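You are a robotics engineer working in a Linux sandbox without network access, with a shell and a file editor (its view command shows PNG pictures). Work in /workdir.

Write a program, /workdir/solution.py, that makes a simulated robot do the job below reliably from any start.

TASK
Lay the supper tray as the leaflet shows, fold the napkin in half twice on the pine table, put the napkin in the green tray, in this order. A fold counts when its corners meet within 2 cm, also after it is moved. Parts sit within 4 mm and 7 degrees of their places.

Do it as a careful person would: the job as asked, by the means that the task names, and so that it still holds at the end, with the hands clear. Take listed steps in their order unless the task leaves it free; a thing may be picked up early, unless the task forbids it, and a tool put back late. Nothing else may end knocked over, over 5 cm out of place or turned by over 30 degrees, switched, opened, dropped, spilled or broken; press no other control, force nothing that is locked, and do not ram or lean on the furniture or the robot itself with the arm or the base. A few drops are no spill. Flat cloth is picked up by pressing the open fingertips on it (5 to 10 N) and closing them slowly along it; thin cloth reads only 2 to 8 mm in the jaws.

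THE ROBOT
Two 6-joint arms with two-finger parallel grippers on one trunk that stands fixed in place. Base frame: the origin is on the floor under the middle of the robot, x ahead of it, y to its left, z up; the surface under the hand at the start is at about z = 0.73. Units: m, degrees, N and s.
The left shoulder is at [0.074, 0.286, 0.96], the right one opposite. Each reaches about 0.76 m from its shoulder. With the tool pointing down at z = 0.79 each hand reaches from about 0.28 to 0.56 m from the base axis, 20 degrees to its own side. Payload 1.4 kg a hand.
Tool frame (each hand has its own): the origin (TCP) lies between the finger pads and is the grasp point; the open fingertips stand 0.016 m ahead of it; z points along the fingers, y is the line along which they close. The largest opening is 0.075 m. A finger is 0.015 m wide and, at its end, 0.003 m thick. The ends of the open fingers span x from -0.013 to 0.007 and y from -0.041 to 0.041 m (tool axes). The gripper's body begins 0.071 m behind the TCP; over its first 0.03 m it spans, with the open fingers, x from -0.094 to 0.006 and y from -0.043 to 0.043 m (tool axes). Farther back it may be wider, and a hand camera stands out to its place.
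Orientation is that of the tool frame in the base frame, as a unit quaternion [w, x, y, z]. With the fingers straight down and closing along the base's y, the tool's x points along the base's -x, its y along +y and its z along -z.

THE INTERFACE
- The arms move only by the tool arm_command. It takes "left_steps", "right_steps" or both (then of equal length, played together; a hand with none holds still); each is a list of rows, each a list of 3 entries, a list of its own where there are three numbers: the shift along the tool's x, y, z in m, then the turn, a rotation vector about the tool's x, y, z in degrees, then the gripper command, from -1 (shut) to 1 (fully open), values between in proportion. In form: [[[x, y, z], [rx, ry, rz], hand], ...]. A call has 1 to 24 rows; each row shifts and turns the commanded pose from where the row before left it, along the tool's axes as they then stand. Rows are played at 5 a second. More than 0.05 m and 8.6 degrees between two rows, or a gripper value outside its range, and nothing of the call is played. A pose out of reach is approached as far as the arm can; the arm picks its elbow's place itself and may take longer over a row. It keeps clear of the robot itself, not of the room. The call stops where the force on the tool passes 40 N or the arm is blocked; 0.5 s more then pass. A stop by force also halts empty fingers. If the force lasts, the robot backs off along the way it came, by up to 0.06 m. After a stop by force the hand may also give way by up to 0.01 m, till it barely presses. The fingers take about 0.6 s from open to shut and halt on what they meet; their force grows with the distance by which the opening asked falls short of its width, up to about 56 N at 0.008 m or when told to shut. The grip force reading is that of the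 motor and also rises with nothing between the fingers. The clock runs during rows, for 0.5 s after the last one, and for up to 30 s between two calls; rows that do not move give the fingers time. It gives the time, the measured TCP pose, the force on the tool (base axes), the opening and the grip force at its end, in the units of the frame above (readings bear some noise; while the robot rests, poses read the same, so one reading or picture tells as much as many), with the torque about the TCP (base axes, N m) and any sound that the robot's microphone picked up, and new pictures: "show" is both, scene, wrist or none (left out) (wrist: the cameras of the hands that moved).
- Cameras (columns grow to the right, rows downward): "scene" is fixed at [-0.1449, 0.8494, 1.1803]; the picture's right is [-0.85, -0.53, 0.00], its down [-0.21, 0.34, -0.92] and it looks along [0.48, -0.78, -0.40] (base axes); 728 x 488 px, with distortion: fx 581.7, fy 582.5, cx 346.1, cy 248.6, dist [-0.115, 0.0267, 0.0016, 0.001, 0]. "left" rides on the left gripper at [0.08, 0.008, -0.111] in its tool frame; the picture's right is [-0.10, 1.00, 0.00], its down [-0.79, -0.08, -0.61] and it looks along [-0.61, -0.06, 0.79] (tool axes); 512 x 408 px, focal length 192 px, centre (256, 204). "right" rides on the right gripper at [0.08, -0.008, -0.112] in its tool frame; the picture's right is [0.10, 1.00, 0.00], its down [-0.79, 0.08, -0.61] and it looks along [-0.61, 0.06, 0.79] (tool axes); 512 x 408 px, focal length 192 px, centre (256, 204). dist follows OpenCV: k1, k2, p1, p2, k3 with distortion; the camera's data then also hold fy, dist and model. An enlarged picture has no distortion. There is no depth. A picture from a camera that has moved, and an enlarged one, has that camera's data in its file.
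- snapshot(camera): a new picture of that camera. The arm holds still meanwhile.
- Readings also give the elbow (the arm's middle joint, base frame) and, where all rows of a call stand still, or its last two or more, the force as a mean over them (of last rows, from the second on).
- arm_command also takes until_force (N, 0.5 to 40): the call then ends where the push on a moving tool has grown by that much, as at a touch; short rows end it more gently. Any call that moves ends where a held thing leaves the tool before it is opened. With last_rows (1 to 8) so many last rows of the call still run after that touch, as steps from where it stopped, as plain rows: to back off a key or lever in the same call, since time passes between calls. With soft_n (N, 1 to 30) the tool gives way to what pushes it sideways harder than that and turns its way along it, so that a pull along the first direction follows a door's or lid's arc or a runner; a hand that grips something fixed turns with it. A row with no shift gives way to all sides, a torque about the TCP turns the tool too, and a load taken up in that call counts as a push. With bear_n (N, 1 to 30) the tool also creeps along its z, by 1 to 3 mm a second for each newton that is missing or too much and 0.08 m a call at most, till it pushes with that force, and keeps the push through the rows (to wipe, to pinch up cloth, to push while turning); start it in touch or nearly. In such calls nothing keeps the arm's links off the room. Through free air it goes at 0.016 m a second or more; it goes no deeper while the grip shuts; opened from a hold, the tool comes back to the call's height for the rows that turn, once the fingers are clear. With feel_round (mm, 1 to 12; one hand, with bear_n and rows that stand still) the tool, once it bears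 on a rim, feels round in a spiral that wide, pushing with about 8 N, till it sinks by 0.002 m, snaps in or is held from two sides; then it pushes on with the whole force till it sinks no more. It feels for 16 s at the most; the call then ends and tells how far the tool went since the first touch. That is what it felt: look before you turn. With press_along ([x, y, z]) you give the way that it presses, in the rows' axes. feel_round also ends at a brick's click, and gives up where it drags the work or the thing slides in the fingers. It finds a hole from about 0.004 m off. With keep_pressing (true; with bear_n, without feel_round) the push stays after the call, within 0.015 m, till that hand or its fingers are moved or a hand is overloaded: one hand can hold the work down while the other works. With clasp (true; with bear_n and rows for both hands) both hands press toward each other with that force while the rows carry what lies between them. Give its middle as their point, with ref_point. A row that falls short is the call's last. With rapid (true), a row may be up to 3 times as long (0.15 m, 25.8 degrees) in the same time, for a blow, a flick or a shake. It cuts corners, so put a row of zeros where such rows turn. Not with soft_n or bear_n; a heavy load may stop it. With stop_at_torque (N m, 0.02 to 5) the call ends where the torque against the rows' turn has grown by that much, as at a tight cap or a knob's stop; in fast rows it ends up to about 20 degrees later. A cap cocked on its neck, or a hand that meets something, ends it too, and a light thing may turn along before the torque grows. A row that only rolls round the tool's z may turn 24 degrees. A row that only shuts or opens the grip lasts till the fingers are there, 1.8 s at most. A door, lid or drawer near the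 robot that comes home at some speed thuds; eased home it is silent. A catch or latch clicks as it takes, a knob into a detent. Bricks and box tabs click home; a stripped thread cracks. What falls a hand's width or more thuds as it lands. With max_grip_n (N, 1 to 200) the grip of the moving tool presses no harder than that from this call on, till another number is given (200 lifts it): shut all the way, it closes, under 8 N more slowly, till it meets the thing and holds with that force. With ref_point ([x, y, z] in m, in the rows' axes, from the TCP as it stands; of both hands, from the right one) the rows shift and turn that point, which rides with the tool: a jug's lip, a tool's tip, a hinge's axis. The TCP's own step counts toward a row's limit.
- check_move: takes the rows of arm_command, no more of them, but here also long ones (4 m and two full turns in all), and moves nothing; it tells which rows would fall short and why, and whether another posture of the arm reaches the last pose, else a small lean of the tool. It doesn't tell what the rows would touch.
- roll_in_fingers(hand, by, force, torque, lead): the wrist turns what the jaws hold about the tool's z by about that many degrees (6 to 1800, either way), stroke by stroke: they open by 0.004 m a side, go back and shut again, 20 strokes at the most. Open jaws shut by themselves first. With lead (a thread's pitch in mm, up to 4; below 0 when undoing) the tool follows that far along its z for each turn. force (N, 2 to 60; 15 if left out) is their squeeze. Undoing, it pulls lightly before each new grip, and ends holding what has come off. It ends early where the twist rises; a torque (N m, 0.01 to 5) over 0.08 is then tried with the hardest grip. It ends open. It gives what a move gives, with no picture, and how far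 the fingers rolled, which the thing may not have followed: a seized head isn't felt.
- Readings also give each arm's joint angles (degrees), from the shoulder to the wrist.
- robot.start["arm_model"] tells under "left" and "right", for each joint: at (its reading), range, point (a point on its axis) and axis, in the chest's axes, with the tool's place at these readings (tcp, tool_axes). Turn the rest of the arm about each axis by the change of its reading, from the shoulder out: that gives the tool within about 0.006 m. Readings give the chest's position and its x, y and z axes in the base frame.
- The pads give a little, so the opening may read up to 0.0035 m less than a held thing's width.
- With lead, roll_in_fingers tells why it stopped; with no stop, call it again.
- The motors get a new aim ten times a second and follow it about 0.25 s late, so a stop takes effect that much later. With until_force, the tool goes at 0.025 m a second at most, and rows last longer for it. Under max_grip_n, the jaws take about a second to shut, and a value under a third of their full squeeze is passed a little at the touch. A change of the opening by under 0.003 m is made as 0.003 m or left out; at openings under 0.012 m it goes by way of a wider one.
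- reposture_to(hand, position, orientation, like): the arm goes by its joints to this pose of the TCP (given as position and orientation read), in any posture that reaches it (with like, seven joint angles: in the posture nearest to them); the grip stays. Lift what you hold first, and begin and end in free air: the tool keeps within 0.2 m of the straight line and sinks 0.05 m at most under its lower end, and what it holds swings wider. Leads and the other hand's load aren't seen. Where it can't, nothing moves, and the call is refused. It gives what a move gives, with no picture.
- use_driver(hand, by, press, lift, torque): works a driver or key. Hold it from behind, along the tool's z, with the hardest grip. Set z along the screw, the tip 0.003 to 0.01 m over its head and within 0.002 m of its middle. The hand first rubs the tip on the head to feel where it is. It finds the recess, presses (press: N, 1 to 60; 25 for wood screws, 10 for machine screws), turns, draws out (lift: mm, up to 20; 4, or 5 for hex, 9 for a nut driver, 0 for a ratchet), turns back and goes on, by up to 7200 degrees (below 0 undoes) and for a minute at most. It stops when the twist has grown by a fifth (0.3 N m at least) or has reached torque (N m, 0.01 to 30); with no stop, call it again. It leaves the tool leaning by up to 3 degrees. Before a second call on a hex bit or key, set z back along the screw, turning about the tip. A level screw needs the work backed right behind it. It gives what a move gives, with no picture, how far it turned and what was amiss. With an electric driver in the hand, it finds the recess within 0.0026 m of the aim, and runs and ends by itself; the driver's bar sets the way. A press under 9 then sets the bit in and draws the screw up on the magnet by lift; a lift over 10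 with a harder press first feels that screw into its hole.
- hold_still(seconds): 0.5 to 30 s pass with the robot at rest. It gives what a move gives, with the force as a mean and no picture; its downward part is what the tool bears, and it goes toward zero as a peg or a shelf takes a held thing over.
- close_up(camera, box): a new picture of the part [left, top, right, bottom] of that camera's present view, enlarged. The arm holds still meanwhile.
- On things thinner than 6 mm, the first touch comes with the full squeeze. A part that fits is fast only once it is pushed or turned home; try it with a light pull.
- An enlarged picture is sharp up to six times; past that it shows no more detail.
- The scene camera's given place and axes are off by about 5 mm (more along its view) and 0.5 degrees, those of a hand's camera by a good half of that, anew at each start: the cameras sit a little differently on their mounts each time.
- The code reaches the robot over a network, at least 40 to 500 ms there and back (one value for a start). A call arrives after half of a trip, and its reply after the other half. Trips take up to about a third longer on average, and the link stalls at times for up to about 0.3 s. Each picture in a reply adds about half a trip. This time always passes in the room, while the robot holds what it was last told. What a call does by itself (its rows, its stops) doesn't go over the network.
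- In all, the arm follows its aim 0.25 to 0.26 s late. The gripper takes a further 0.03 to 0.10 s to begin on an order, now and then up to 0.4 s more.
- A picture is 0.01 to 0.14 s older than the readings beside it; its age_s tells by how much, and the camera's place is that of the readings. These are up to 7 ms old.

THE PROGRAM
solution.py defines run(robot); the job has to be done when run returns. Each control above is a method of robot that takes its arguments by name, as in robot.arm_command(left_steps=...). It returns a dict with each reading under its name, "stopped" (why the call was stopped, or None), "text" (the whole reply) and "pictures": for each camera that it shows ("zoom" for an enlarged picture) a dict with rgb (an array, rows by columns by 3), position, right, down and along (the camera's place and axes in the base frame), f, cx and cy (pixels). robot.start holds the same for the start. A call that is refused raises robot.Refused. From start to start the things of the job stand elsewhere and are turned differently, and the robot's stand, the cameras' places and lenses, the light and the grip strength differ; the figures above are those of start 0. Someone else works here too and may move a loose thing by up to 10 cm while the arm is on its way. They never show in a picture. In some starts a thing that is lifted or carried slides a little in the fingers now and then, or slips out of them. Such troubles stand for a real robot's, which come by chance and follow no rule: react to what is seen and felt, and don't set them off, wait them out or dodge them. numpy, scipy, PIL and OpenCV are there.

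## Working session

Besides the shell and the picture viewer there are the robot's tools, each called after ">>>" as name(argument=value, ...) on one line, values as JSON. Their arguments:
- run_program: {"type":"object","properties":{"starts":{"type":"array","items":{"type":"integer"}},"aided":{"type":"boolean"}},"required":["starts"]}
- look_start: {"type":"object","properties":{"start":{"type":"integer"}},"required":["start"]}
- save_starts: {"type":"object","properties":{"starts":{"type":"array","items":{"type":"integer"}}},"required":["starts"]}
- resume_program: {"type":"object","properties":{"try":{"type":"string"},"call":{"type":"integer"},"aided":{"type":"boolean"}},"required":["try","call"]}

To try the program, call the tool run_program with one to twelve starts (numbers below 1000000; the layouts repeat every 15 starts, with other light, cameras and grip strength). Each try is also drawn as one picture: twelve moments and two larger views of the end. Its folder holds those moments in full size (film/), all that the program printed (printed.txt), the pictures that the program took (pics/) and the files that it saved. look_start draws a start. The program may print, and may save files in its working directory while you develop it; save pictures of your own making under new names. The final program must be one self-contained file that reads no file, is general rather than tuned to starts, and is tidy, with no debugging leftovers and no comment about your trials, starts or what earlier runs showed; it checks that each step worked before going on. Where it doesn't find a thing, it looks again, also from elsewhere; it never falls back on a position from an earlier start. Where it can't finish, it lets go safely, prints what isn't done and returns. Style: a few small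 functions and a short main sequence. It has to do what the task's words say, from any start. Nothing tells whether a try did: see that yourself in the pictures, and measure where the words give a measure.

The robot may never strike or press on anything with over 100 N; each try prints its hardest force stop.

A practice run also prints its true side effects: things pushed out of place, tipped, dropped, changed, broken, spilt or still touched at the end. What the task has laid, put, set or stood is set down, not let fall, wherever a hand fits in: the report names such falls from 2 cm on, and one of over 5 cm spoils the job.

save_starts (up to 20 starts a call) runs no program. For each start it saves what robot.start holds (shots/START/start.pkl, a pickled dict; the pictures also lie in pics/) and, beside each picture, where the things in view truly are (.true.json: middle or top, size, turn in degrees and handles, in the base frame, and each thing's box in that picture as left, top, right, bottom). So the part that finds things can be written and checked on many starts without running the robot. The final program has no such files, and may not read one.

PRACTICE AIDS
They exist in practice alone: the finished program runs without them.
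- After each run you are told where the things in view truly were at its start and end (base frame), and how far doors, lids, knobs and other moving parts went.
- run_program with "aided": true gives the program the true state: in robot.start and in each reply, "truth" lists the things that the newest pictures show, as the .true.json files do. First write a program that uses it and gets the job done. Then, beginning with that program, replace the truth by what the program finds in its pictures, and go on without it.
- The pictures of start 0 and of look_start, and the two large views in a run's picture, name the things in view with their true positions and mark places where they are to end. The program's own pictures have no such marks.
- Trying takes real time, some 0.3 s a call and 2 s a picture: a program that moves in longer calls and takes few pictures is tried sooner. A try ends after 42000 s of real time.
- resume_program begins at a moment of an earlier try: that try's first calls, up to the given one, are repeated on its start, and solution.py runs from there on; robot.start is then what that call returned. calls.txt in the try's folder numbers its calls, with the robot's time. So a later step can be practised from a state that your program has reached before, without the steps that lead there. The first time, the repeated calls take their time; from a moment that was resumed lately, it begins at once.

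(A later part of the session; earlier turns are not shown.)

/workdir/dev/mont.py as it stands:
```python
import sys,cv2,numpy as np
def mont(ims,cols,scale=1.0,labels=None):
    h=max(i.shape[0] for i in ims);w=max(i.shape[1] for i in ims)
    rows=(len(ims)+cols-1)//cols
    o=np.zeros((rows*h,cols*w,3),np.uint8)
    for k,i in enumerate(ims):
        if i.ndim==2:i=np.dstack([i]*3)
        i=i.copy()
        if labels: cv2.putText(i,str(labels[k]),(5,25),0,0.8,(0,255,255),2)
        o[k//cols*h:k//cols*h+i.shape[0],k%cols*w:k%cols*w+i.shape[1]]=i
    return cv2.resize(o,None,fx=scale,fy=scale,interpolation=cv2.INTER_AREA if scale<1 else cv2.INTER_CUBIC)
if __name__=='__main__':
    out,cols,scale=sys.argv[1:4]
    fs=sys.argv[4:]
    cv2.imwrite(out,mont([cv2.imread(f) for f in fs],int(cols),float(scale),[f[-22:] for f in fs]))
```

>>> run_program(starts=[744,745,746,747,748,749,750,751,752,753,754,755])

```text
start 744: the program ran to its end; ended at 412 s after 294 calls; force stops 0; side effects: none; picture: runs/137_start744/film.png
truly, at the start (base frame, m): rice bowl middle [0.616, -0.17, 0.757], turned 131.0 degrees; relish dish middle [0.693, -0.307, 0.743], turned 80.0 degrees; tea cup middle [0.561, -0.358, 0.759], turned -165.0 degrees; long chopstick middle [0.319, 0.01, 0.747], turned 93.0 degrees; long chopstick middle [0.357, 0.012, 0.747], turned 93.0 degrees; napkin middle [0.54, 0.046, 0.732], its own corners [[0.688, -0.137, 0.731], [0.719, 0.184, 0.731], [0.404, 0.191, 0.768], [0.368, -0.093, 0.734]], 100% lying open; pine table top [0.648, -0.01, 0.73], turned 90.0 degrees; basket top [0.452, 0.296, 0.735], turned -90.0 degrees; supper tray middle [0.383, -0.285, 0.742], turned -90.0 degrees; chopstick stand middle [0.338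, 0.011, 0.736], turned -87.0 degrees; green tray middle [0.452, 0.296, 0.745], turned -90.0 degrees
truly, at the end (base frame, m): rice bowl middle [0.405, -0.208, 0.762], turned 134.0 degrees; relish dish middle [0.412, -0.304, 0.748], turned 171.0 degrees; tea cup middle [0.415, -0.38, 0.764], turned -164.0 degrees; long chopstick middle [0.323, -0.286, 0.753], turned 89.0 degrees; long chopstick middle [0.333, -0.284, 0.753], turned 90.0 degrees; napkin middle [0.445, 0.301, 0.738], its own corners [[0.53, 0.223, 0.736], [0.527, 0.226, 0.737], [0.522, 0.24, 0.739], [0.524, 0.235, 0.736]], 27% lying open; pine table top [0.648, -0.01, 0.73], turned 90.0 degrees; basket top [0.452, 0.296, 0.735], turned -90.0 degrees; chopstick stand middle [0.338, 0.011, 0.736], turned -87.0 degrees; supper tray middle [0.383, -0.285, 0.742], turned -90.0 degrees; green tray middle [0.452, 0.296, 0.745], turned -90.0 degrees

start 745: the program ran to its end; ended at 538 s after 337 calls; force stops 0; side effects: none; picture: runs/137_start745/film.png
truly, at the start (base frame, m): rice bowl middle [0.601, -0.277, 0.757], turned 127.0 degrees; relish dish middle [0.547, -0.458, 0.743], turned 118.0 degrees; tea cup middle [0.65, -0.457, 0.759], turned 7.0 degrees; long chopstick middle [0.338, -0.084, 0.747], turned 94.0 degrees; long chopstick middle [0.376, -0.081, 0.747], turned 94.0 degrees; napkin middle [0.521, -0.045, 0.735], its own corners [[0.669, -0.227, 0.731], [0.698, 0.095, 0.731], [0.385, 0.123, 0.751], [0.356, -0.188, 0.741]], 100% lying open; pine table top [0.648, -0.11, 0.73], turned 90.0 degrees; basket top [0.413, 0.197, 0.735], turned -92.0 degrees; supper tray middle [0.383, -0.385, 0.742], turned -90.0 degrees; chopstick stand middle [0.357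, -0.082, 0.736], turned -86.0 degrees; green tray middle [0.413, 0.197, 0.745], turned -92.0 degrees
truly, at the end (base frame, m): rice bowl middle [0.405, -0.307, 0.762], turned 130.0 degrees; relish dish middle [0.413, -0.402, 0.748], turned 104.0 degrees; tea cup middle [0.411, -0.479, 0.764], turned -9.0 degrees; long chopstick middle [0.322, -0.385, 0.753], turned 90.0 degrees; long chopstick middle [0.332, -0.385, 0.753], turned 90.0 degrees; napkin middle [0.406, 0.188, 0.738], its own corners [[0.491, 0.11, 0.736], [0.489, 0.117, 0.738], [0.5, 0.147, 0.737], [0.481, 0.107, 0.736]], 28% lying open; pine table top [0.648, -0.11, 0.73], turned 90.0 degrees; basket top [0.413, 0.197, 0.735], turned -92.0 degrees; chopstick stand middle [0.357, -0.082, 0.736], turned -86.0 degrees; green tray middle [0.413, 0.197, 0.745], turned -92.0 degrees; supper tray middle [0.383, -0.385, 0.742], turned -90.0 degrees
Trying again: the napkin is out of reach

start 746: the program ran to its end; ended at 356 s after 284 calls; force stops 0; side effects: none; picture: runs/137_start746/film.png
truly, at the start (base frame, m): rice bowl middle [0.57, -0.18, 0.757], turned -69.0 degrees; relish dish middle [0.514, -0.416, 0.743], turned 4.0 degrees; tea cup middle [0.516, -0.33, 0.759], turned -162.0 degrees; long chopstick middle [0.223, 0.01, 0.747], turned 101.0 degrees; long chopstick middle [0.26, 0.017, 0.747], turned 101.0 degrees; napkin middle [0.452, 0.048, 0.73], its own corners [[0.608, -0.129, 0.731], [0.627, 0.193, 0.731], [0.305, 0.218, 0.731], [0.286, -0.104, 0.731]], 100% lying open; pine table top [0.548, -0.01, 0.73], turned 90.0 degrees; basket top [0.296, 0.334, 0.735], turned -92.0 degrees; chopstick stand middle [0.242, 0.013, 0.736], turned -79.0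 degrees; supper tray middle [0.283, -0.285, 0.742], turned -90.0 degrees; green tray middle [0.296, 0.334, 0.745], turned -92.0 degrees
truly, at the end (base frame, m): rice bowl middle [0.305, -0.206, 0.762], turned -68.0 degrees; relish dish middle [0.312, -0.302, 0.748], turned -56.0 degrees; tea cup middle [0.313, -0.379, 0.764], turned -161.0 degrees; long chopstick middle [0.22, -0.285, 0.753], turned 90.0 degrees; long chopstick middle [0.232, -0.284, 0.753], turned 90.0 degrees; napkin middle [0.29, 0.329, 0.738], its own corners [[0.372, 0.249, 0.736], [0.369, 0.251, 0.737], [0.366, 0.263, 0.739], [0.37, 0.263, 0.736]], 27% lying open; pine table top [0.548, -0.01, 0.73], turned 90.0 degrees; basket top [0.296, 0.334, 0.735], turned -92.0 degrees; chopstick stand middle [0.242, 0.013, 0.736], turned -79.0 degrees; green tray middle [0.296, 0.334, 0.745], turned -92.0 degrees; supper tray middle [0.283, -0.285, 0.742], turned -90.0 degrees

start 747: the program ran to its end; ended at 405 s after 302 calls; force stops 0; side effects: none; picture: runs/137_start747/film.png
truly, at the start (base frame, m): rice bowl middle [0.494, -0.279, 0.757], turned 98.0 degrees; relish dish middle [0.625, -0.34, 0.743], turned -23.0 degrees; tea cup middle [0.429, -0.463, 0.759], turned -127.0 degrees; long chopstick middle [0.204, -0.093, 0.747], turned 101.0 degrees; long chopstick middle [0.241, -0.086, 0.747], turned 101.0 degrees; napkin middle [0.46, -0.045, 0.733], its own corners [[0.608, -0.227, 0.731], [0.638, 0.094, 0.731], [0.33, 0.125, 0.761], [0.288, -0.188, 0.731]], 100% lying open; pine table top [0.548, -0.11, 0.73], turned 90.0 degrees; basket top [0.413, 0.203, 0.735], turned -70.0 degrees; supper tray middle [0.283, -0.385, 0.742], turned -90.0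 degrees; chopstick stand middle [0.222, -0.09, 0.736], turned -79.0 degrees; green tray middle [0.413, 0.203, 0.745], turned -70.0 degrees
truly, at the end (base frame, m): rice bowl middle [0.305, -0.306, 0.762], turned 100.0 degrees; relish dish middle [0.314, -0.404, 0.748], turned -83.0 degrees; tea cup middle [0.313, -0.478, 0.764], turned -127.0 degrees; long chopstick middle [0.223, -0.385, 0.753], turned 90.0 degrees; long chopstick middle [0.232, -0.386, 0.753], turned 90.0 degrees; napkin middle [0.405, 0.212, 0.739], its own corners [[0.506, 0.161, 0.737], [0.499, 0.161, 0.738], [0.494, 0.168, 0.739], [0.501, 0.166, 0.736]], 27% lying open; pine table top [0.548, -0.11, 0.73], turned 90.0 degrees; basket top [0.413, 0.203, 0.735], turned -70.0 degrees; chopstick stand middle [0.222, -0.09, 0.736], turned -79.0 degrees; supper tray middle [0.283, -0.385, 0.742], turned -90.0 degrees; green tray middle [0.413, 0.203, 0.745], turned -70.0 degrees

start 748: the program ran to its end; ended at 418 s after 343 calls; force stops 0; side effects: none; picture: runs/137_start748/film.png
truly, at the start (base frame, m): rice bowl middle [0.527, -0.175, 0.757], turned 95.0 degrees; relish dish middle [0.569, -0.304, 0.743], turned 71.0 degrees; tea cup middle [0.519, -0.417, 0.759], turned -30.0 degrees; long chopstick middle [0.225, 0.083, 0.747], turned 114.0 degrees; long chopstick middle [0.26, 0.098, 0.747], turned 114.0 degrees; napkin middle [0.453, 0.034, 0.731], its own corners [[0.646, -0.102, 0.731], [0.589, 0.216, 0.731], [0.271, 0.164, 0.731], [0.328, -0.147, 0.741]], 100% lying open; pine table top [0.548, -0.01, 0.73], turned 90.0 degrees; basket top [0.353, 0.321, 0.735], turned -91.0 degrees; chopstick stand middle [0.242, 0.091, 0.736], turned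 -66.0 degrees; supper tray middle [0.283, -0.285, 0.742], turned -90.0 degrees; green tray middle [0.353, 0.321, 0.745], turned -91.0 degrees
truly, at the end (base frame, m): rice bowl middle [0.304, -0.208, 0.762], turned 96.0 degrees; relish dish middle [0.313, -0.302, 0.748], turned 86.0 degrees; tea cup middle [0.314, -0.378, 0.764], turned -30.0 degrees; long chopstick middle [0.221, -0.284, 0.753], turned 90.0 degrees; long chopstick middle [0.231, -0.286, 0.753], turned 90.0 degrees; napkin middle [0.353, 0.327, 0.738], its own corners [[0.438, 0.25, 0.737], [0.433, 0.253, 0.738], [0.43, 0.259, 0.739], [0.433, 0.257, 0.736]], 27% lying open; pine table top [0.548, -0.01, 0.73], turned 90.0 degrees; basket top [0.353, 0.321, 0.735], turned -91.0 degrees; chopstick stand middle [0.242, 0.091, 0.736], turned -66.0 degrees; supper tray middle [0.282, -0.285, 0.742], turned -90.0 degrees; green tray middle [0.353, 0.321, 0.745], turned -91.0 degrees

start 749: the program ran to its end; ended at 374 s after 291 calls; force stops 0; side effects: none; picture: runs/137_start749/film.png
truly, at the start (base frame, m): rice bowl middle [0.632, -0.486, 0.757], turned 58.0 degrees; relish dish middle [0.623, -0.267, 0.743], turned 57.0 degrees; tea cup middle [0.487, -0.494, 0.759], turned -146.0 degrees; long chopstick middle [0.266, -0.039, 0.747], turned 115.0 degrees; long chopstick middle [0.301, -0.023, 0.747], turned 115.0 degrees; napkin middle [0.518, -0.054, 0.731], its own corners [[0.684, -0.222, 0.731], [0.684, 0.1, 0.731], [0.365, 0.099, 0.753], [0.362, -0.216, 0.731]], 100% lying open; pine table top [0.598, -0.11, 0.73], turned 90.0 degrees; basket top [0.373, 0.207, 0.735], turned -82.0 degrees; chopstick stand middle [0.284, -0.031, 0.736], turned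 -65.0 degrees; supper tray middle [0.333, -0.385, 0.742], turned -90.0 degrees; green tray middle [0.373, 0.207, 0.745], turned -82.0 degrees
truly, at the end (base frame, m): rice bowl middle [0.356, -0.306, 0.762], turned 57.0 degrees; relish dish middle [0.363, -0.403, 0.748], turned -18.0 degrees; tea cup middle [0.361, -0.478, 0.764], turned -131.0 degrees; long chopstick middle [0.272, -0.386, 0.753], turned 90.0 degrees; long chopstick middle [0.282, -0.384, 0.753], turned 90.0 degrees; napkin middle [0.367, 0.212, 0.738], its own corners [[0.454, 0.14, 0.736], [0.457, 0.146, 0.737], [0.456, 0.158, 0.738], [0.45, 0.152, 0.736]], 27% lying open; pine table top [0.598, -0.11, 0.73], turned 90.0 degrees; basket top [0.373, 0.207, 0.735], turned -82.0 degrees; chopstick stand middle [0.284, -0.031, 0.736], turned -65.0 degrees; supper tray middle [0.333, -0.385, 0.742], turned -90.0 degrees; green tray middle [0.373, 0.207, 0.745], turned -82.0 degrees

start 750: the program ran to its end; ended at 405 s after 324 calls; force stops 0; side effects: none; picture: runs/137_start750/film.png
truly, at the start (base frame, m): rice bowl middle [0.555, -0.229, 0.757], turned 175.0 degrees; relish dish middle [0.62, -0.396, 0.743], turned 120.0 degrees; tea cup middle [0.498, -0.352, 0.759], turned 41.0 degrees; long chopstick middle [0.271, 0.068, 0.747], turned 75.0 degrees; long chopstick middle [0.308, 0.058, 0.747], turned 75.0 degrees; napkin middle [0.53, 0.02, 0.73], its own corners [[0.693, -0.151, 0.731], [0.698, 0.172, 0.731], [0.376, 0.184, 0.731], [0.37, -0.138, 0.731]], 100% lying open; pine table top [0.598, -0.01, 0.73], turned 90.0 degrees; basket top [0.486, 0.309, 0.735], turned -77.0 degrees; supper tray middle [0.333, -0.285, 0.742], turned -90.0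 degrees; chopstick stand middle [0.29, 0.063, 0.736], turned -105.0 degrees; green tray middle [0.486, 0.309, 0.745], turned -77.0 degrees
truly, at the end (base frame, m): rice bowl middle [0.356, -0.208, 0.762], turned 175.0 degrees; relish dish middle [0.364, -0.304, 0.748], turned -165.0 degrees; tea cup middle [0.362, -0.377, 0.764], turned 41.0 degrees; long chopstick middle [0.282, -0.285, 0.753], turned 90.0 degrees; long chopstick middle [0.273, -0.284, 0.753], turned 89.0 degrees; napkin middle [0.488, 0.313, 0.738], its own corners [[0.582, 0.251, 0.737], [0.581, 0.257, 0.737], [0.58, 0.266, 0.738], [0.577, 0.257, 0.736]], 27% lying open; pine table top [0.598, -0.01, 0.73], turned 90.0 degrees; basket top [0.486, 0.309, 0.735], turned -77.0 degrees; chopstick stand middle [0.29, 0.063, 0.736], turned -105.0 degrees; supper tray middle [0.333, -0.285, 0.742], turned -90.0 degrees; green tray middle [0.486, 0.309, 0.745], turned -77.0 degrees
Trying the rice bowl again: the rice bowl is no longer there

start 751: the program ran to its end; ended at 455 s after 290 calls; force stops 0; side effects: none; picture: runs/137_start751/film.png
truly, at the start (base frame, m): rice bowl middle [0.477, -0.196, 0.757], turned 130.0 degrees; relish dish middle [0.606, -0.365, 0.743], turned -120.0 degrees; tea cup middle [0.466, -0.363, 0.759], turned 29.0 degrees; long chopstick middle [0.221, 0.05, 0.747], turned 74.0 degrees; long chopstick middle [0.257, 0.04, 0.747], turned 74.0 degrees; napkin middle [0.42, 0.042, 0.734], its own corners [[0.575, -0.134, 0.731], [0.593, 0.187, 0.731], [0.283, 0.211, 0.759], [0.253, -0.107, 0.731]], 100% lying open; pine table top [0.548, -0.01, 0.73], turned 90.0 degrees; basket top [0.294, 0.297, 0.735], turned -102.0 degrees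; chopstick stand middle [0.239, 0.045, 0.736], turned -106.0 degrees; supper tray middle [0.283, -0.285, 0.742], turned -90.0 degrees; green tray middle [0.294, 0.297, 0.745], turned -102.0 degrees
truly, at the end (base frame, m): rice bowl middle [0.306, -0.207, 0.762], turned 130.0 degrees; relish dish middle [0.313, -0.303, 0.748], turned -165.0 degrees; tea cup middle [0.313, -0.378, 0.764], turned 29.0 degrees; long chopstick middle [0.223, -0.285, 0.753], turned 90.0 degrees; long chopstick middle [0.233, -0.286, 0.753], turned 90.0 degrees; napkin middle [0.294, 0.302, 0.738], its own corners [[0.359, 0.207, 0.736], [0.356, 0.209, 0.737], [0.355, 0.219, 0.739], [0.356, 0.218, 0.736]], 27% lying open; pine table top [0.548, -0.01, 0.73], turned 90.0 degrees; basket top [0.294, 0.297, 0.735], turned -102.0 degrees; chopstick stand middle [0.239, 0.045, 0.736], turned -106.0 degrees; green tray middle [0.294, 0.297, 0.745], turned -102.0 degrees; supper tray middle [0.283, -0.285, 0.742], turned -90.0 degrees

start 752: the program ran to its end; ended at 384 s after 288 calls; force stops 0; side effects: none; picture: runs/137_start752/film.png
truly, at the start (base frame, m): rice bowl middle [0.527, -0.211, 0.757], turned 98.0 degrees; relish dish middle [0.48, -0.416, 0.743], turned 88.0 degrees; tea cup middle [0.563, -0.382, 0.759], turned 96.0 degrees; long chopstick middle [0.27, -0.046, 0.747], turned 100.0 degrees; long chopstick middle [0.308, -0.04, 0.747], turned 100.0 degrees; napkin middle [0.457, 0.002, 0.736], its own corners [[0.628, -0.159, 0.731], [0.611, 0.164, 0.732], [0.297, 0.149, 0.75], [0.314, -0.163, 0.755]], 98% lying open; pine table top [0.598, -0.06, 0.73], turned 90.0 degrees; basket top [0.368, 0.228, 0.735], turned -87.0 degrees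; supper tray middle [0.333, -0.335, 0.742], turned -90.0 degrees; chopstick stand middle [0.289, -0.043, 0.736], turned -80.0 degrees; green tray middle [0.368, 0.228, 0.745], turned -87.0 degrees; supper tray leaflet middle [0.777, -0.142, 0.863], turned -74.0 degrees
truly, at the end (base frame, m): rice bowl middle [0.355, -0.256, 0.762], turned 100.0 degrees; relish dish middle [0.363, -0.354, 0.748], turned 88.0 degrees; tea cup middle [0.363, -0.431, 0.764], turned 96.0 degrees; long chopstick middle [0.272, -0.336, 0.753], turned 90.0 degrees; long chopstick middle [0.282, -0.336, 0.753], turned 90.0 degrees; napkin middle [0.366, 0.261, 0.739], its own corners [[0.457, 0.194, 0.737], [0.454, 0.195, 0.738], [0.452, 0.202, 0.739], [0.45, 0.198, 0.736]], 26% lying open; pine table top [0.598, -0.06, 0.73], turned 90.0 degrees; basket top [0.366, 0.25, 0.735], turned -87.0 degrees; chopstick stand middle [0.289, -0.043, 0.736], turned -80.0 degrees; green tray middle [0.366, 0.25, 0.745], turned -87.0 degrees; supper tray middle [0.333, -0.335, 0.742], turned -90.0 degrees

start 753: the program ran to its end; ended at 431 s after 291 calls; force stops 0; side effects: none; picture: runs/137_start753/film.png
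truly, at the start (base frame, m): rice bowl middle [0.502, -0.192, 0.757], turned 67.0 degrees; relish dish middle [0.44, -0.312, 0.743], turned 60.0 degrees; tea cup middle [0.56, -0.415, 0.759], turned -74.0 degrees; long chopstick middle [0.233, 0.084, 0.747], turned 101.0 degrees; long chopstick middle [0.271, 0.092, 0.747], turned 101.0 degrees; napkin middle [0.417, 0.042, 0.732], its own corners [[0.544, -0.157, 0.731], [0.61, 0.159, 0.731], [0.3, 0.223, 0.751], [0.233, -0.076, 0.731]], 100% lying open; pine table top [0.548, -0.01, 0.73], turned 90.0 degrees; basket top [0.363, 0.327, 0.735], turned -92.0 degrees; chopstick stand middle [0.252, 0.088, 0.736], turned -79.0 degrees; supper tray middle [0.283, -0.285, 0.742], turned -90.0 degrees; green tray middle [0.363, 0.327, 0.745], turned -92.0 degrees
truly, at the end (base frame, m): rice bowl middle [0.306, -0.207, 0.762], turned 70.0 degrees; relish dish middle [0.312, -0.303, 0.748], turned 60.0 degrees; tea cup middle [0.314, -0.379, 0.764], turned -73.0 degrees; long chopstick middle [0.222, -0.286, 0.752], turned 90.0 degrees; long chopstick middle [0.233, -0.285, 0.753], turned 90.0 degrees; napkin middle [0.363, 0.334, 0.738], its own corners [[0.436, 0.246, 0.736], [0.431, 0.249, 0.737], [0.43, 0.261, 0.739], [0.433, 0.256, 0.736]], 27% lying open; pine table top [0.548, -0.01, 0.73], turned 90.0 degrees; basket top [0.363, 0.327, 0.735], turned -92.0 degrees; chopstick stand middle [0.252, 0.088, 0.736], turned -79.0 degrees; supper tray middle [0.283, -0.285, 0.742], turned -90.0 degrees; green tray middle [0.363, 0.327, 0.745], turned -92.0 degrees

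start 754: the program ran to its end; ended at 512 s after 347 calls; force stops 0; side effects: none; picture: runs/137_start754/film.png
truly, at the start (base frame, m): rice bowl middle [0.593, -0.245, 0.757], turned -170.0 degrees; relish dish middle [0.555, -0.375, 0.743], turned 107.0 degrees; tea cup middle [0.656, -0.368, 0.759], turned 129.0 degrees; long chopstick middle [0.318, -0.061, 0.747], turned 112.0 degrees; long chopstick middle [0.354, -0.047, 0.747], turned 112.0 degrees; napkin middle [0.572, -0.002, 0.731], its own corners [[0.726, -0.18, 0.731], [0.748, 0.142, 0.731], [0.426, 0.169, 0.735], [0.405, -0.153, 0.731]], 100% lying open; pine table top [0.648, -0.06, 0.73], turned 90.0 degrees; basket top [0.424, 0.273, 0.735], turned -80.0 degrees; chopstick stand middle [0.336, -0.054, 0.736], turned -68.0 degrees; supper tray middle [0.383, -0.335, 0.742], turned -90.0 degrees; green tray middle [0.424, 0.273, 0.745], turned -80.0 degrees
truly, at the end (base frame, m): rice bowl middle [0.405, -0.256, 0.762], turned -170.0 degrees; relish dish middle [0.414, -0.353, 0.748], turned 108.0 degrees; tea cup middle [0.412, -0.428, 0.764], turned 115.0 degrees; long chopstick middle [0.322, -0.336, 0.753], turned 89.0 degrees; long chopstick middle [0.331, -0.336, 0.753], turned 90.0 degrees; napkin middle [0.421, 0.268, 0.739], its own corners [[0.513, 0.202, 0.736], [0.509, 0.204, 0.737], [0.5, 0.213, 0.744], [0.508, 0.209, 0.736]], 27% lying open; pine table top [0.648, -0.06, 0.73], turned 90.0 degrees; basket top [0.423, 0.27, 0.735], turned -76.0 degrees; chopstick stand middle [0.336, -0.054, 0.736], turned -68.0 degrees; green tray middle [0.423, 0.27, 0.745], turned -76.0 degrees; supper tray middle [0.383, -0.335, 0.742], turned -90.0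 degrees
Trying the first chopstick again: the first chopstick is no longer there
Trying the first fold again: the napkin is rucked

start 755: the program ran to its end; ended at 503 s after 377 calls; force stops 0; side effects: none; picture: runs/137_start755/film.png
truly, at the start (base frame, m): rice bowl middle [0.551, -0.182, 0.757], turned -3.0 degrees; relish dish middle [0.693, -0.255, 0.743], turned -23.0 degrees; tea cup middle [0.689, -0.398, 0.759], turned 164.0 degrees; long chopstick middle [0.317, 0.026, 0.747], turned 75.0 degrees; long chopstick middle [0.354, 0.016, 0.747], turned 75.0 degrees; napkin middle [0.565, 0.021, 0.73], its own corners [[0.734, -0.143, 0.731], [0.727, 0.179, 0.731], [0.404, 0.177, 0.731], [0.412, -0.144, 0.731]], 100% lying open; pine table top [0.648, -0.01, 0.73], turned 90.0 degrees; basket top [0.406, 0.296, 0.735], turned -75.0 degrees; chopstick stand middle [0.335, 0.021, 0.736], turned -105.0 degrees; supper tray middle [0.383, -0.285, 0.742], turned -90.0 degrees; green tray middle [0.406, 0.296, 0.745], turned -75.0 degrees
truly, at the end (base frame, m): rice bowl middle [0.406, -0.206, 0.762], turned 0.0 degrees; relish dish middle [0.413, -0.303, 0.748], turned 37.0 degrees; tea cup middle [0.412, -0.378, 0.764], turned 148.0 degrees; long chopstick middle [0.332, -0.285, 0.753], turned 90.0 degrees; long chopstick middle [0.324, -0.284, 0.753], turned 90.0 degrees; napkin middle [0.398, 0.272, 0.739], its own corners [[0.495, 0.216, 0.75], [0.497, 0.221, 0.746], [0.497, 0.249, 0.74], [0.484, 0.216, 0.737]], 28% lying open; pine table top [0.648, -0.01, 0.73], turned 90.0 degrees; basket top [0.406, 0.296, 0.735], turned -75.0 degrees; chopstick stand middle [0.335, 0.021, 0.736], turned -105.0 degrees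; green tray middle [0.406, 0.296, 0.745], turned -75.0 degrees; supper tray middle [0.383, -0.285, 0.742], turned -90.0 degrees
Trying again: the napkin is out of reach
Trying again: a stroke was stopped: left hand out of reach, approached as far as the arm can
```

```bash
cd /workdir; cmp solution.py dev/final_137.py && echo same; ls runs/137_start745 runs/137_start755; for s in 745 755; do echo == $s; cat runs/137_start$s/printed.txt; done; cat dev/lastp.py; cat dev/carry.py
```

```text
same
runs/137_start745:
calls.txt
film
film.png
pics
printed.txt
solution.py

runs/137_start755:
calls.txt
film
film.png
pics
printed.txt
solution.py
== 745
Trying again: the napkin is out of reach
== 755
Trying again: the napkin is out of reach
Trying again: a stroke was stopped: left hand out of reach, approached as far as the arm can
"""lastp.py cols scale RUN_START:from:to[:cam] - montage of a run's own pictures, counted from the end"""
import sys,glob,cv2
from mont import mont
ims=[];lab=[]
for a in sys.argv[3:]:
    run,lo,hi,*cam=a.split(':'); fs=sorted(glob.glob('/workdir/runs/%s/pics/*.png'%run.replace('_','_start')))
    fs=[f for f in fs if not cam or cam[0] in f.split('_')[-1]]
    for f in fs[-int(lo):len(fs)-int(hi)]:
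        im=cv2.imread(f); s=min(512/im.shape[1],408/im.shape[0]); ims.append(cv2.resize(im,None,fx=s,fy=s)); lab.append(run[4:]+' '+f.split('/')[-1][:5])
cv2.imwrite('/workdir/dev/m1.jpg',mont(ims,int(sys.argv[1]),float(sys.argv[2]),lab))
"""carry.py cols scale RUN_START... - the right hand's pictures of the second fold: before the scoop, held, carried, landed"""
import sys,glob,cv2,json,numpy as np
from mont import mont
ims=[];lab=[]
for a in sys.argv[3:]:
    fs=sorted(glob.glob('/workdir/runs/%s/pics/*_right.png'%a.replace('_','_start')))
    J=[json.load(open(f[:-3]+'json')) for f in fs]; P=np.array([j['position'] for j in J])
    k=[i for i in range(len(fs)-3,2,-1) if P[i-1,1]-P[i,1]>0.17 and P[i-1,2]<0.87 and P[i,2]<0.93 and P[i,0]>0.3][0]
    for i in (k-1,k,k+1):
        ims.append(cv2.imread(fs[i])[:260,60:452]); lab.append(a[4:]+' L%d '%(int(a[4:])%15)+fs[i].split('/')[-1][:3])
    print(a,np.round(P[k-1:k+2],3).tolist(),np.round(J[k-1]['along'],2))
cv2.imwrite('/workdir/dev/m1.jpg',mont(ims,int(sys.argv[1]),float(sys.argv[2]),lab))
```

```bash
cd /workdir/dev; cat > t176.py <<'E'
import numpy as np, itertools
# run 137, end states as reported: tray, bowl, dish, cup, sticks (x,y,turn), corners
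D={744:((383,-285),(405,-208),(412,-304),(415,-380),(323,-286,89),(333,-284,90),[[530,223,736],[527,226,737],[522,240,739],[524,235,736]]),
745:((383,-385),(405,-307),(413,-402),(411,-479),(322,-385,90),(332,-385,90),[[491,110,736],[489,117,738],[500,147,737],[481,107,736]]),
746:((283,-285),(305,-206),(312,-302),(313,-379),(220,-285,90),(232,-284,90),[[372,249,736],[369,251,737],[366,263,739],[370,263,736]]),
747:((283,-385),(305,-306),(314,-404),(313,-478),(223,-385,90),(232,-386,90),[[506,161,737],[499,161,738],[494,168,739],[501,166,736]]),
748:((282,-285),(304,-208),(313,-302),(314,-378),(221,-284,90),(231,-286,90),[[438,250,737],[433,253,738],[430,259,739],[433,257,736]]),
749:((333,-385),(356,-306),(363,-403),(361,-478),(272,-386,90),(282,-384,90),[[454,140,736],[457,146,737],[456,158,738],[450,152,736]]),
750:((333,-285),(356,-208),(364,-304),(362,-377),(273,-284,89),(282,-285,90),[[582,251,737],[581,257,737],[580,266,738],[577,257,736]]),
751:((283,-285),(306,-207),(313,-303),(313,-378),(223,-285,90),(233,-286,90),[[359,207,736],[356,209,737],[355,219,739],[356,218,736]]),
752:((333,-335),(355,-256),(363,-354),(363,-431),(272,-336,90),(282,-336,90),[[457,194,737],[454,195,738],[452,202,739],[450,198,736]]),
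753:((283,-285),(306,-207),(312,-303),(314,-379),(222,-286,90),(233,-285,90),[[436,246,736],[431,249,737],[430,261,739],[433,256,736]]),
754:((383,-335),(405,-256),(414,-353),(412,-428),(322,-336,89),(331,-336,90),[[513,202,736],[509,204,737],[500,213,744],[508,209,736]]),
755:((383,-285),(406,-206),(413,-303),(412,-378),(324,-284,90),(332,-285,90),[[495,216,750],[497,221,746],[497,249,740],[484,216,737]])}
P=np.array([(22,77.5),(30,-18),(30,-94),(-61.5,0),(-50.5,0)])
for s,d in D.items():
    e=np.linalg.norm(np.array([p[:2] for p in d[1:6]])-d[0]-P,axis=1); c=np.array(d[6])
    print(s,'L%d'%(s%15),'parts',np.round(e,1),'corners %.1f'%max(np.linalg.norm(a-b) for a,b in itertools.combinations(c,2)))
E
python3 t176.py
```

```text
744 L9 parts [0.5 1.4 2.2 1.8 1.1] corners 19.0
745 L10 parts [0.5 1.  2.  0.5 0.5] corners 44.3
746 L11 parts [1.5 1.4 0.  1.5 1.1] corners 15.5
747 L12 parts [1.5 1.4 1.  1.5 1.1] corners 14.0
748 L13 parts [0.5 1.4 2.2 1.1 1.1] corners 12.2
749 L14 parts [1.8 0.  2.2 1.1 1.1] corners 18.2
750 L0 parts [1.1 1.4 2.2 1.8 0.5] corners 15.2
751 L1 parts [1.1 0.  1.  1.5 1.1] corners 13.0
752 L2 parts [1.5 1.  2.  1.1 1.1] corners 9.6
753 L3 parts [1.1 1.  1.  1.1 0.5] corners 16.4
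754 L4 parts [1.5 1.  1.4 1.1 1.8] corners 18.8
755 L5 parts [1.8 0.  1.4 2.7 0.5] corners 35.6
```

View /workdir/runs/137_start745/film.png

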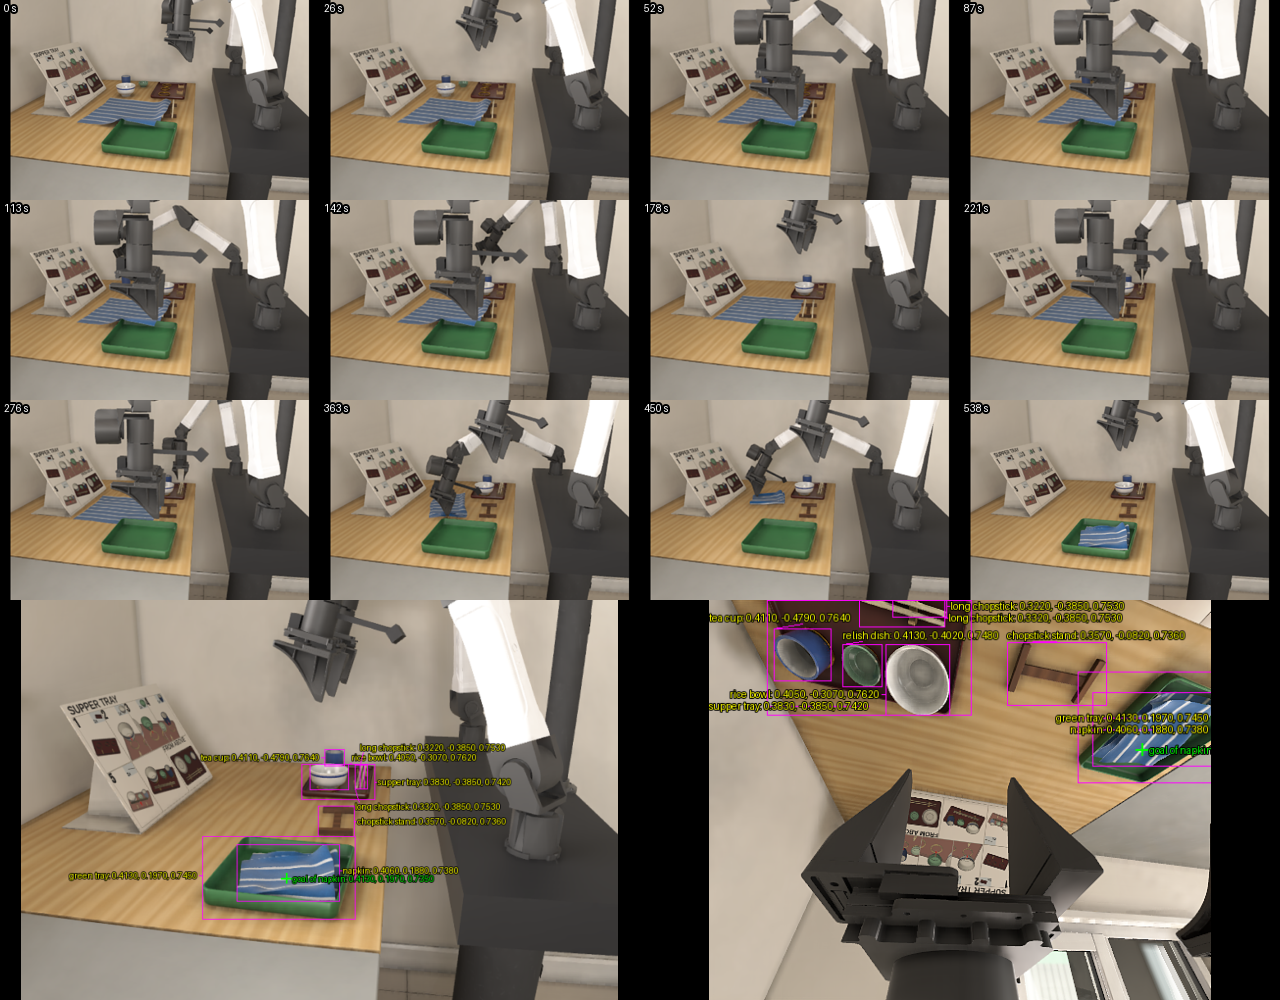

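View /workdir/runs/137_start755/film.png

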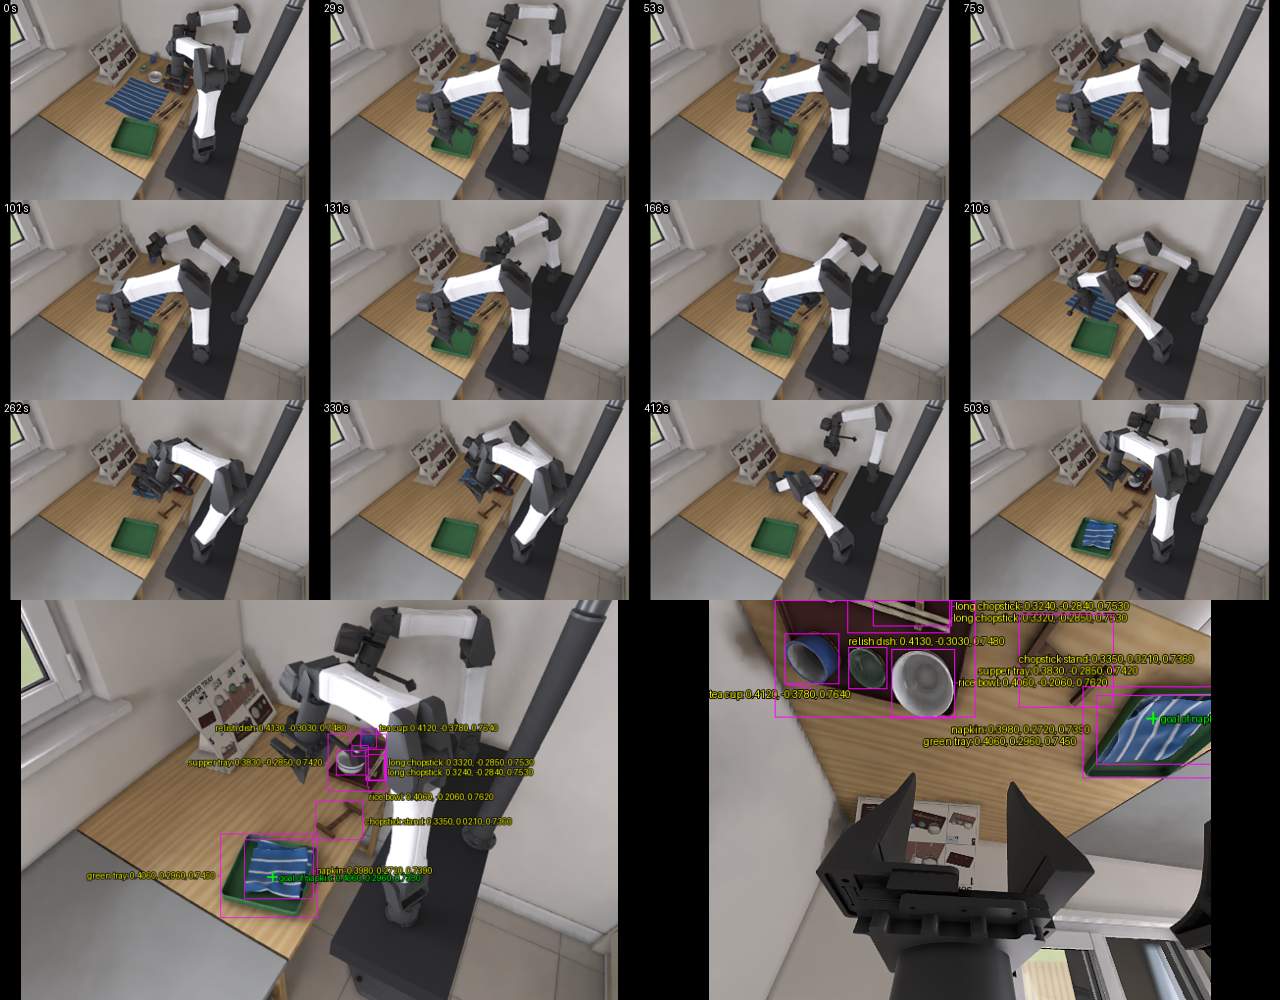

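```bash
cd /workdir/dev; cat ../src/k_main.py; ls ../runs/137_start745/pics | tail -60 | tr '\n' ' '; echo; ls ../runs/137_start755/pics | tail -60 | tr '\n' ' '; python3 lastp.py 6 0.6 137_755:36:0
```

```text
# ---------------------------------------------------------------- the job

def leave_cloth(arms):
    """Open the fingers and raise the hands that are near the table."""
    rows = {}
    for arm in arms:
        if tip(arm)[2] < CLEAR:
            arm.load, eased = 0.0, advanced(arm.aim, difference(arm.aim, arm.reading) / 2)
            rows[arm] = [(eased, arm.asked)] + [(shifted(arm.reading, height * UP), max(arm.asked, 0.02))
                                                for height in (0.003, 0.006, 0.02, 0.04, 0.06)]
    if rows:
        play(rows)


def attempt(step, arms):
    """Do a step with the napkin, and try again if it fails."""
    for tries_left in reversed(range(4)):
        try:
            return step(arms)
        except Failed as trouble:
            leave_cloth(arms)
            if not tries_left:
                raise
            print(f"Trying again: {trouble}")


def lay_tray(arms):
    left, right = arms
    move({left: [lookout(0.33, 0.4, 0.93, 0)]})
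    search(right, list(VESSELS))
    for name in VESSELS:
        lay(right, name, seen=True)
    travel(right, shifted(right.tool(), HOVER * UP), WIDE)
    expect_napkin(arms, sum(left.estimate.get(name)[:3] for name in TRAYS) / 2 + 0.12 * AHEAD)
    attempt(make_room, arms)
    attempt(spread_napkin, arms)    # it may cover a chopstick
    move({left: [shifted(left.tool(), 0.05 * LEFT), lookout(0.33, 0.4, 0.93, 0)]})
    for name in STICKS:
        lay(right, name)
    for tries in range(6):
        square_sticks(right, seen=tries > 0)
        wrong = misplaced(right, min(0.0034 + 0.0002 * tries, 0.004))
        TRACE("final", right)  # DEV
        if not wrong:
            return
        for name in wrong:
            if tries % 3 == 2 or not in_place(right.estimate, name, 0.0034, across=0.5):
                # Close up, a chopstick is seen at a slant, so part of its offset along its length would come again.
                along = offset_of(right.estimate, name)[1, 3]
                lay(right, name, True, np.clip(-0.6 * along, -0.0025, 0.0025) * (name in STICKS and abs(along) < 0.008))
    raise Failed(f"the {wrong[0]} is not in its place")


def run(robot):
    estimate = Estimate()
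    arms = [Arm(robot, hand, estimate) for hand in HANDS]
    TRACE("arms", arms)  # DEV
    undone = ["laying the tray", "the first fold", "the second fold", "putting the napkin in the green tray"]
    try:
        survey(arms)
        lay_tray(arms)
        for step in (fold_across, fold_along, put_away):
            undone.pop(0)
            attempt(step, arms)
    except (Failed, robot.Refused) as trouble:
        print(f"Not done: {', '.join(undone)} ({trouble})")
        TRACE("why")  # DEV
        for arm in arms:
            with contextlib.suppress(robot.Refused):
                let_go(arm)
232_zoom.json 232_zoom.png 233_zoom.json 233_zoom.png 234_zoom.json 234_zoom.png 235_zoom.json 235_zoom.png 236_left.json 236_left.png 236_right.json 236_right.png 237_left.json 237_left.png 237_right.json 237_right.png 244_left.json 244_left.png 244_right.json 244_right.png 250_left.json 250_left.png 250_right.json 250_right.png 253_right.json 253_right.png 271_right.json 271_right.png 286_right.json 286_right.png 288_left.json 288_left.png 288_right.json 288_right.png 291_right.json 291_right.png 309_right.json 309_right.png 318_right.json 318_right.png 319_right.json 319_right.png 323_right.json 323_right.png 331_left.json 331_left.png 331_right.json 331_right.png 332_right.json 332_right.png 346_right.json 346_right.png 352_left.json 352_left.png 360_left.json 360_left.png 382_left.json 382_left.png 382_right.json 382_right.png 
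227_left.json 227_left.png 227_right.json 227_right.png 233_left.json 233_left.png 233_right.json 233_right.png 236_right.json 236_right.png 254_right.json 254_right.png 275_right.json 275_right.png 277_left.json 277_left.png 277_right.json 277_right.png 279_right.json 279_right.png 298_right.json 298_right.png 305_right.json 305_right.png 308_right.json 308_right.png 312_right.json 312_right.png 319_left.json 319_left.png 319_right.json 319_right.png 321_right.json 321_right.png 335_right.json 335_right.png 341_left.json 341_left.png 349_left.json 349_left.png 356_left.json 356_left.png 362_left.json 362_left.png 362_right.json 362_right.png 363_right.json 363_right.png 377_right.json 377_right.png 383_left.json 383_left.png 391_left.json 391_left.png 398_left.json 398_left.png 420_left.json 420_left.png 420_right.json 420_right.png 
```

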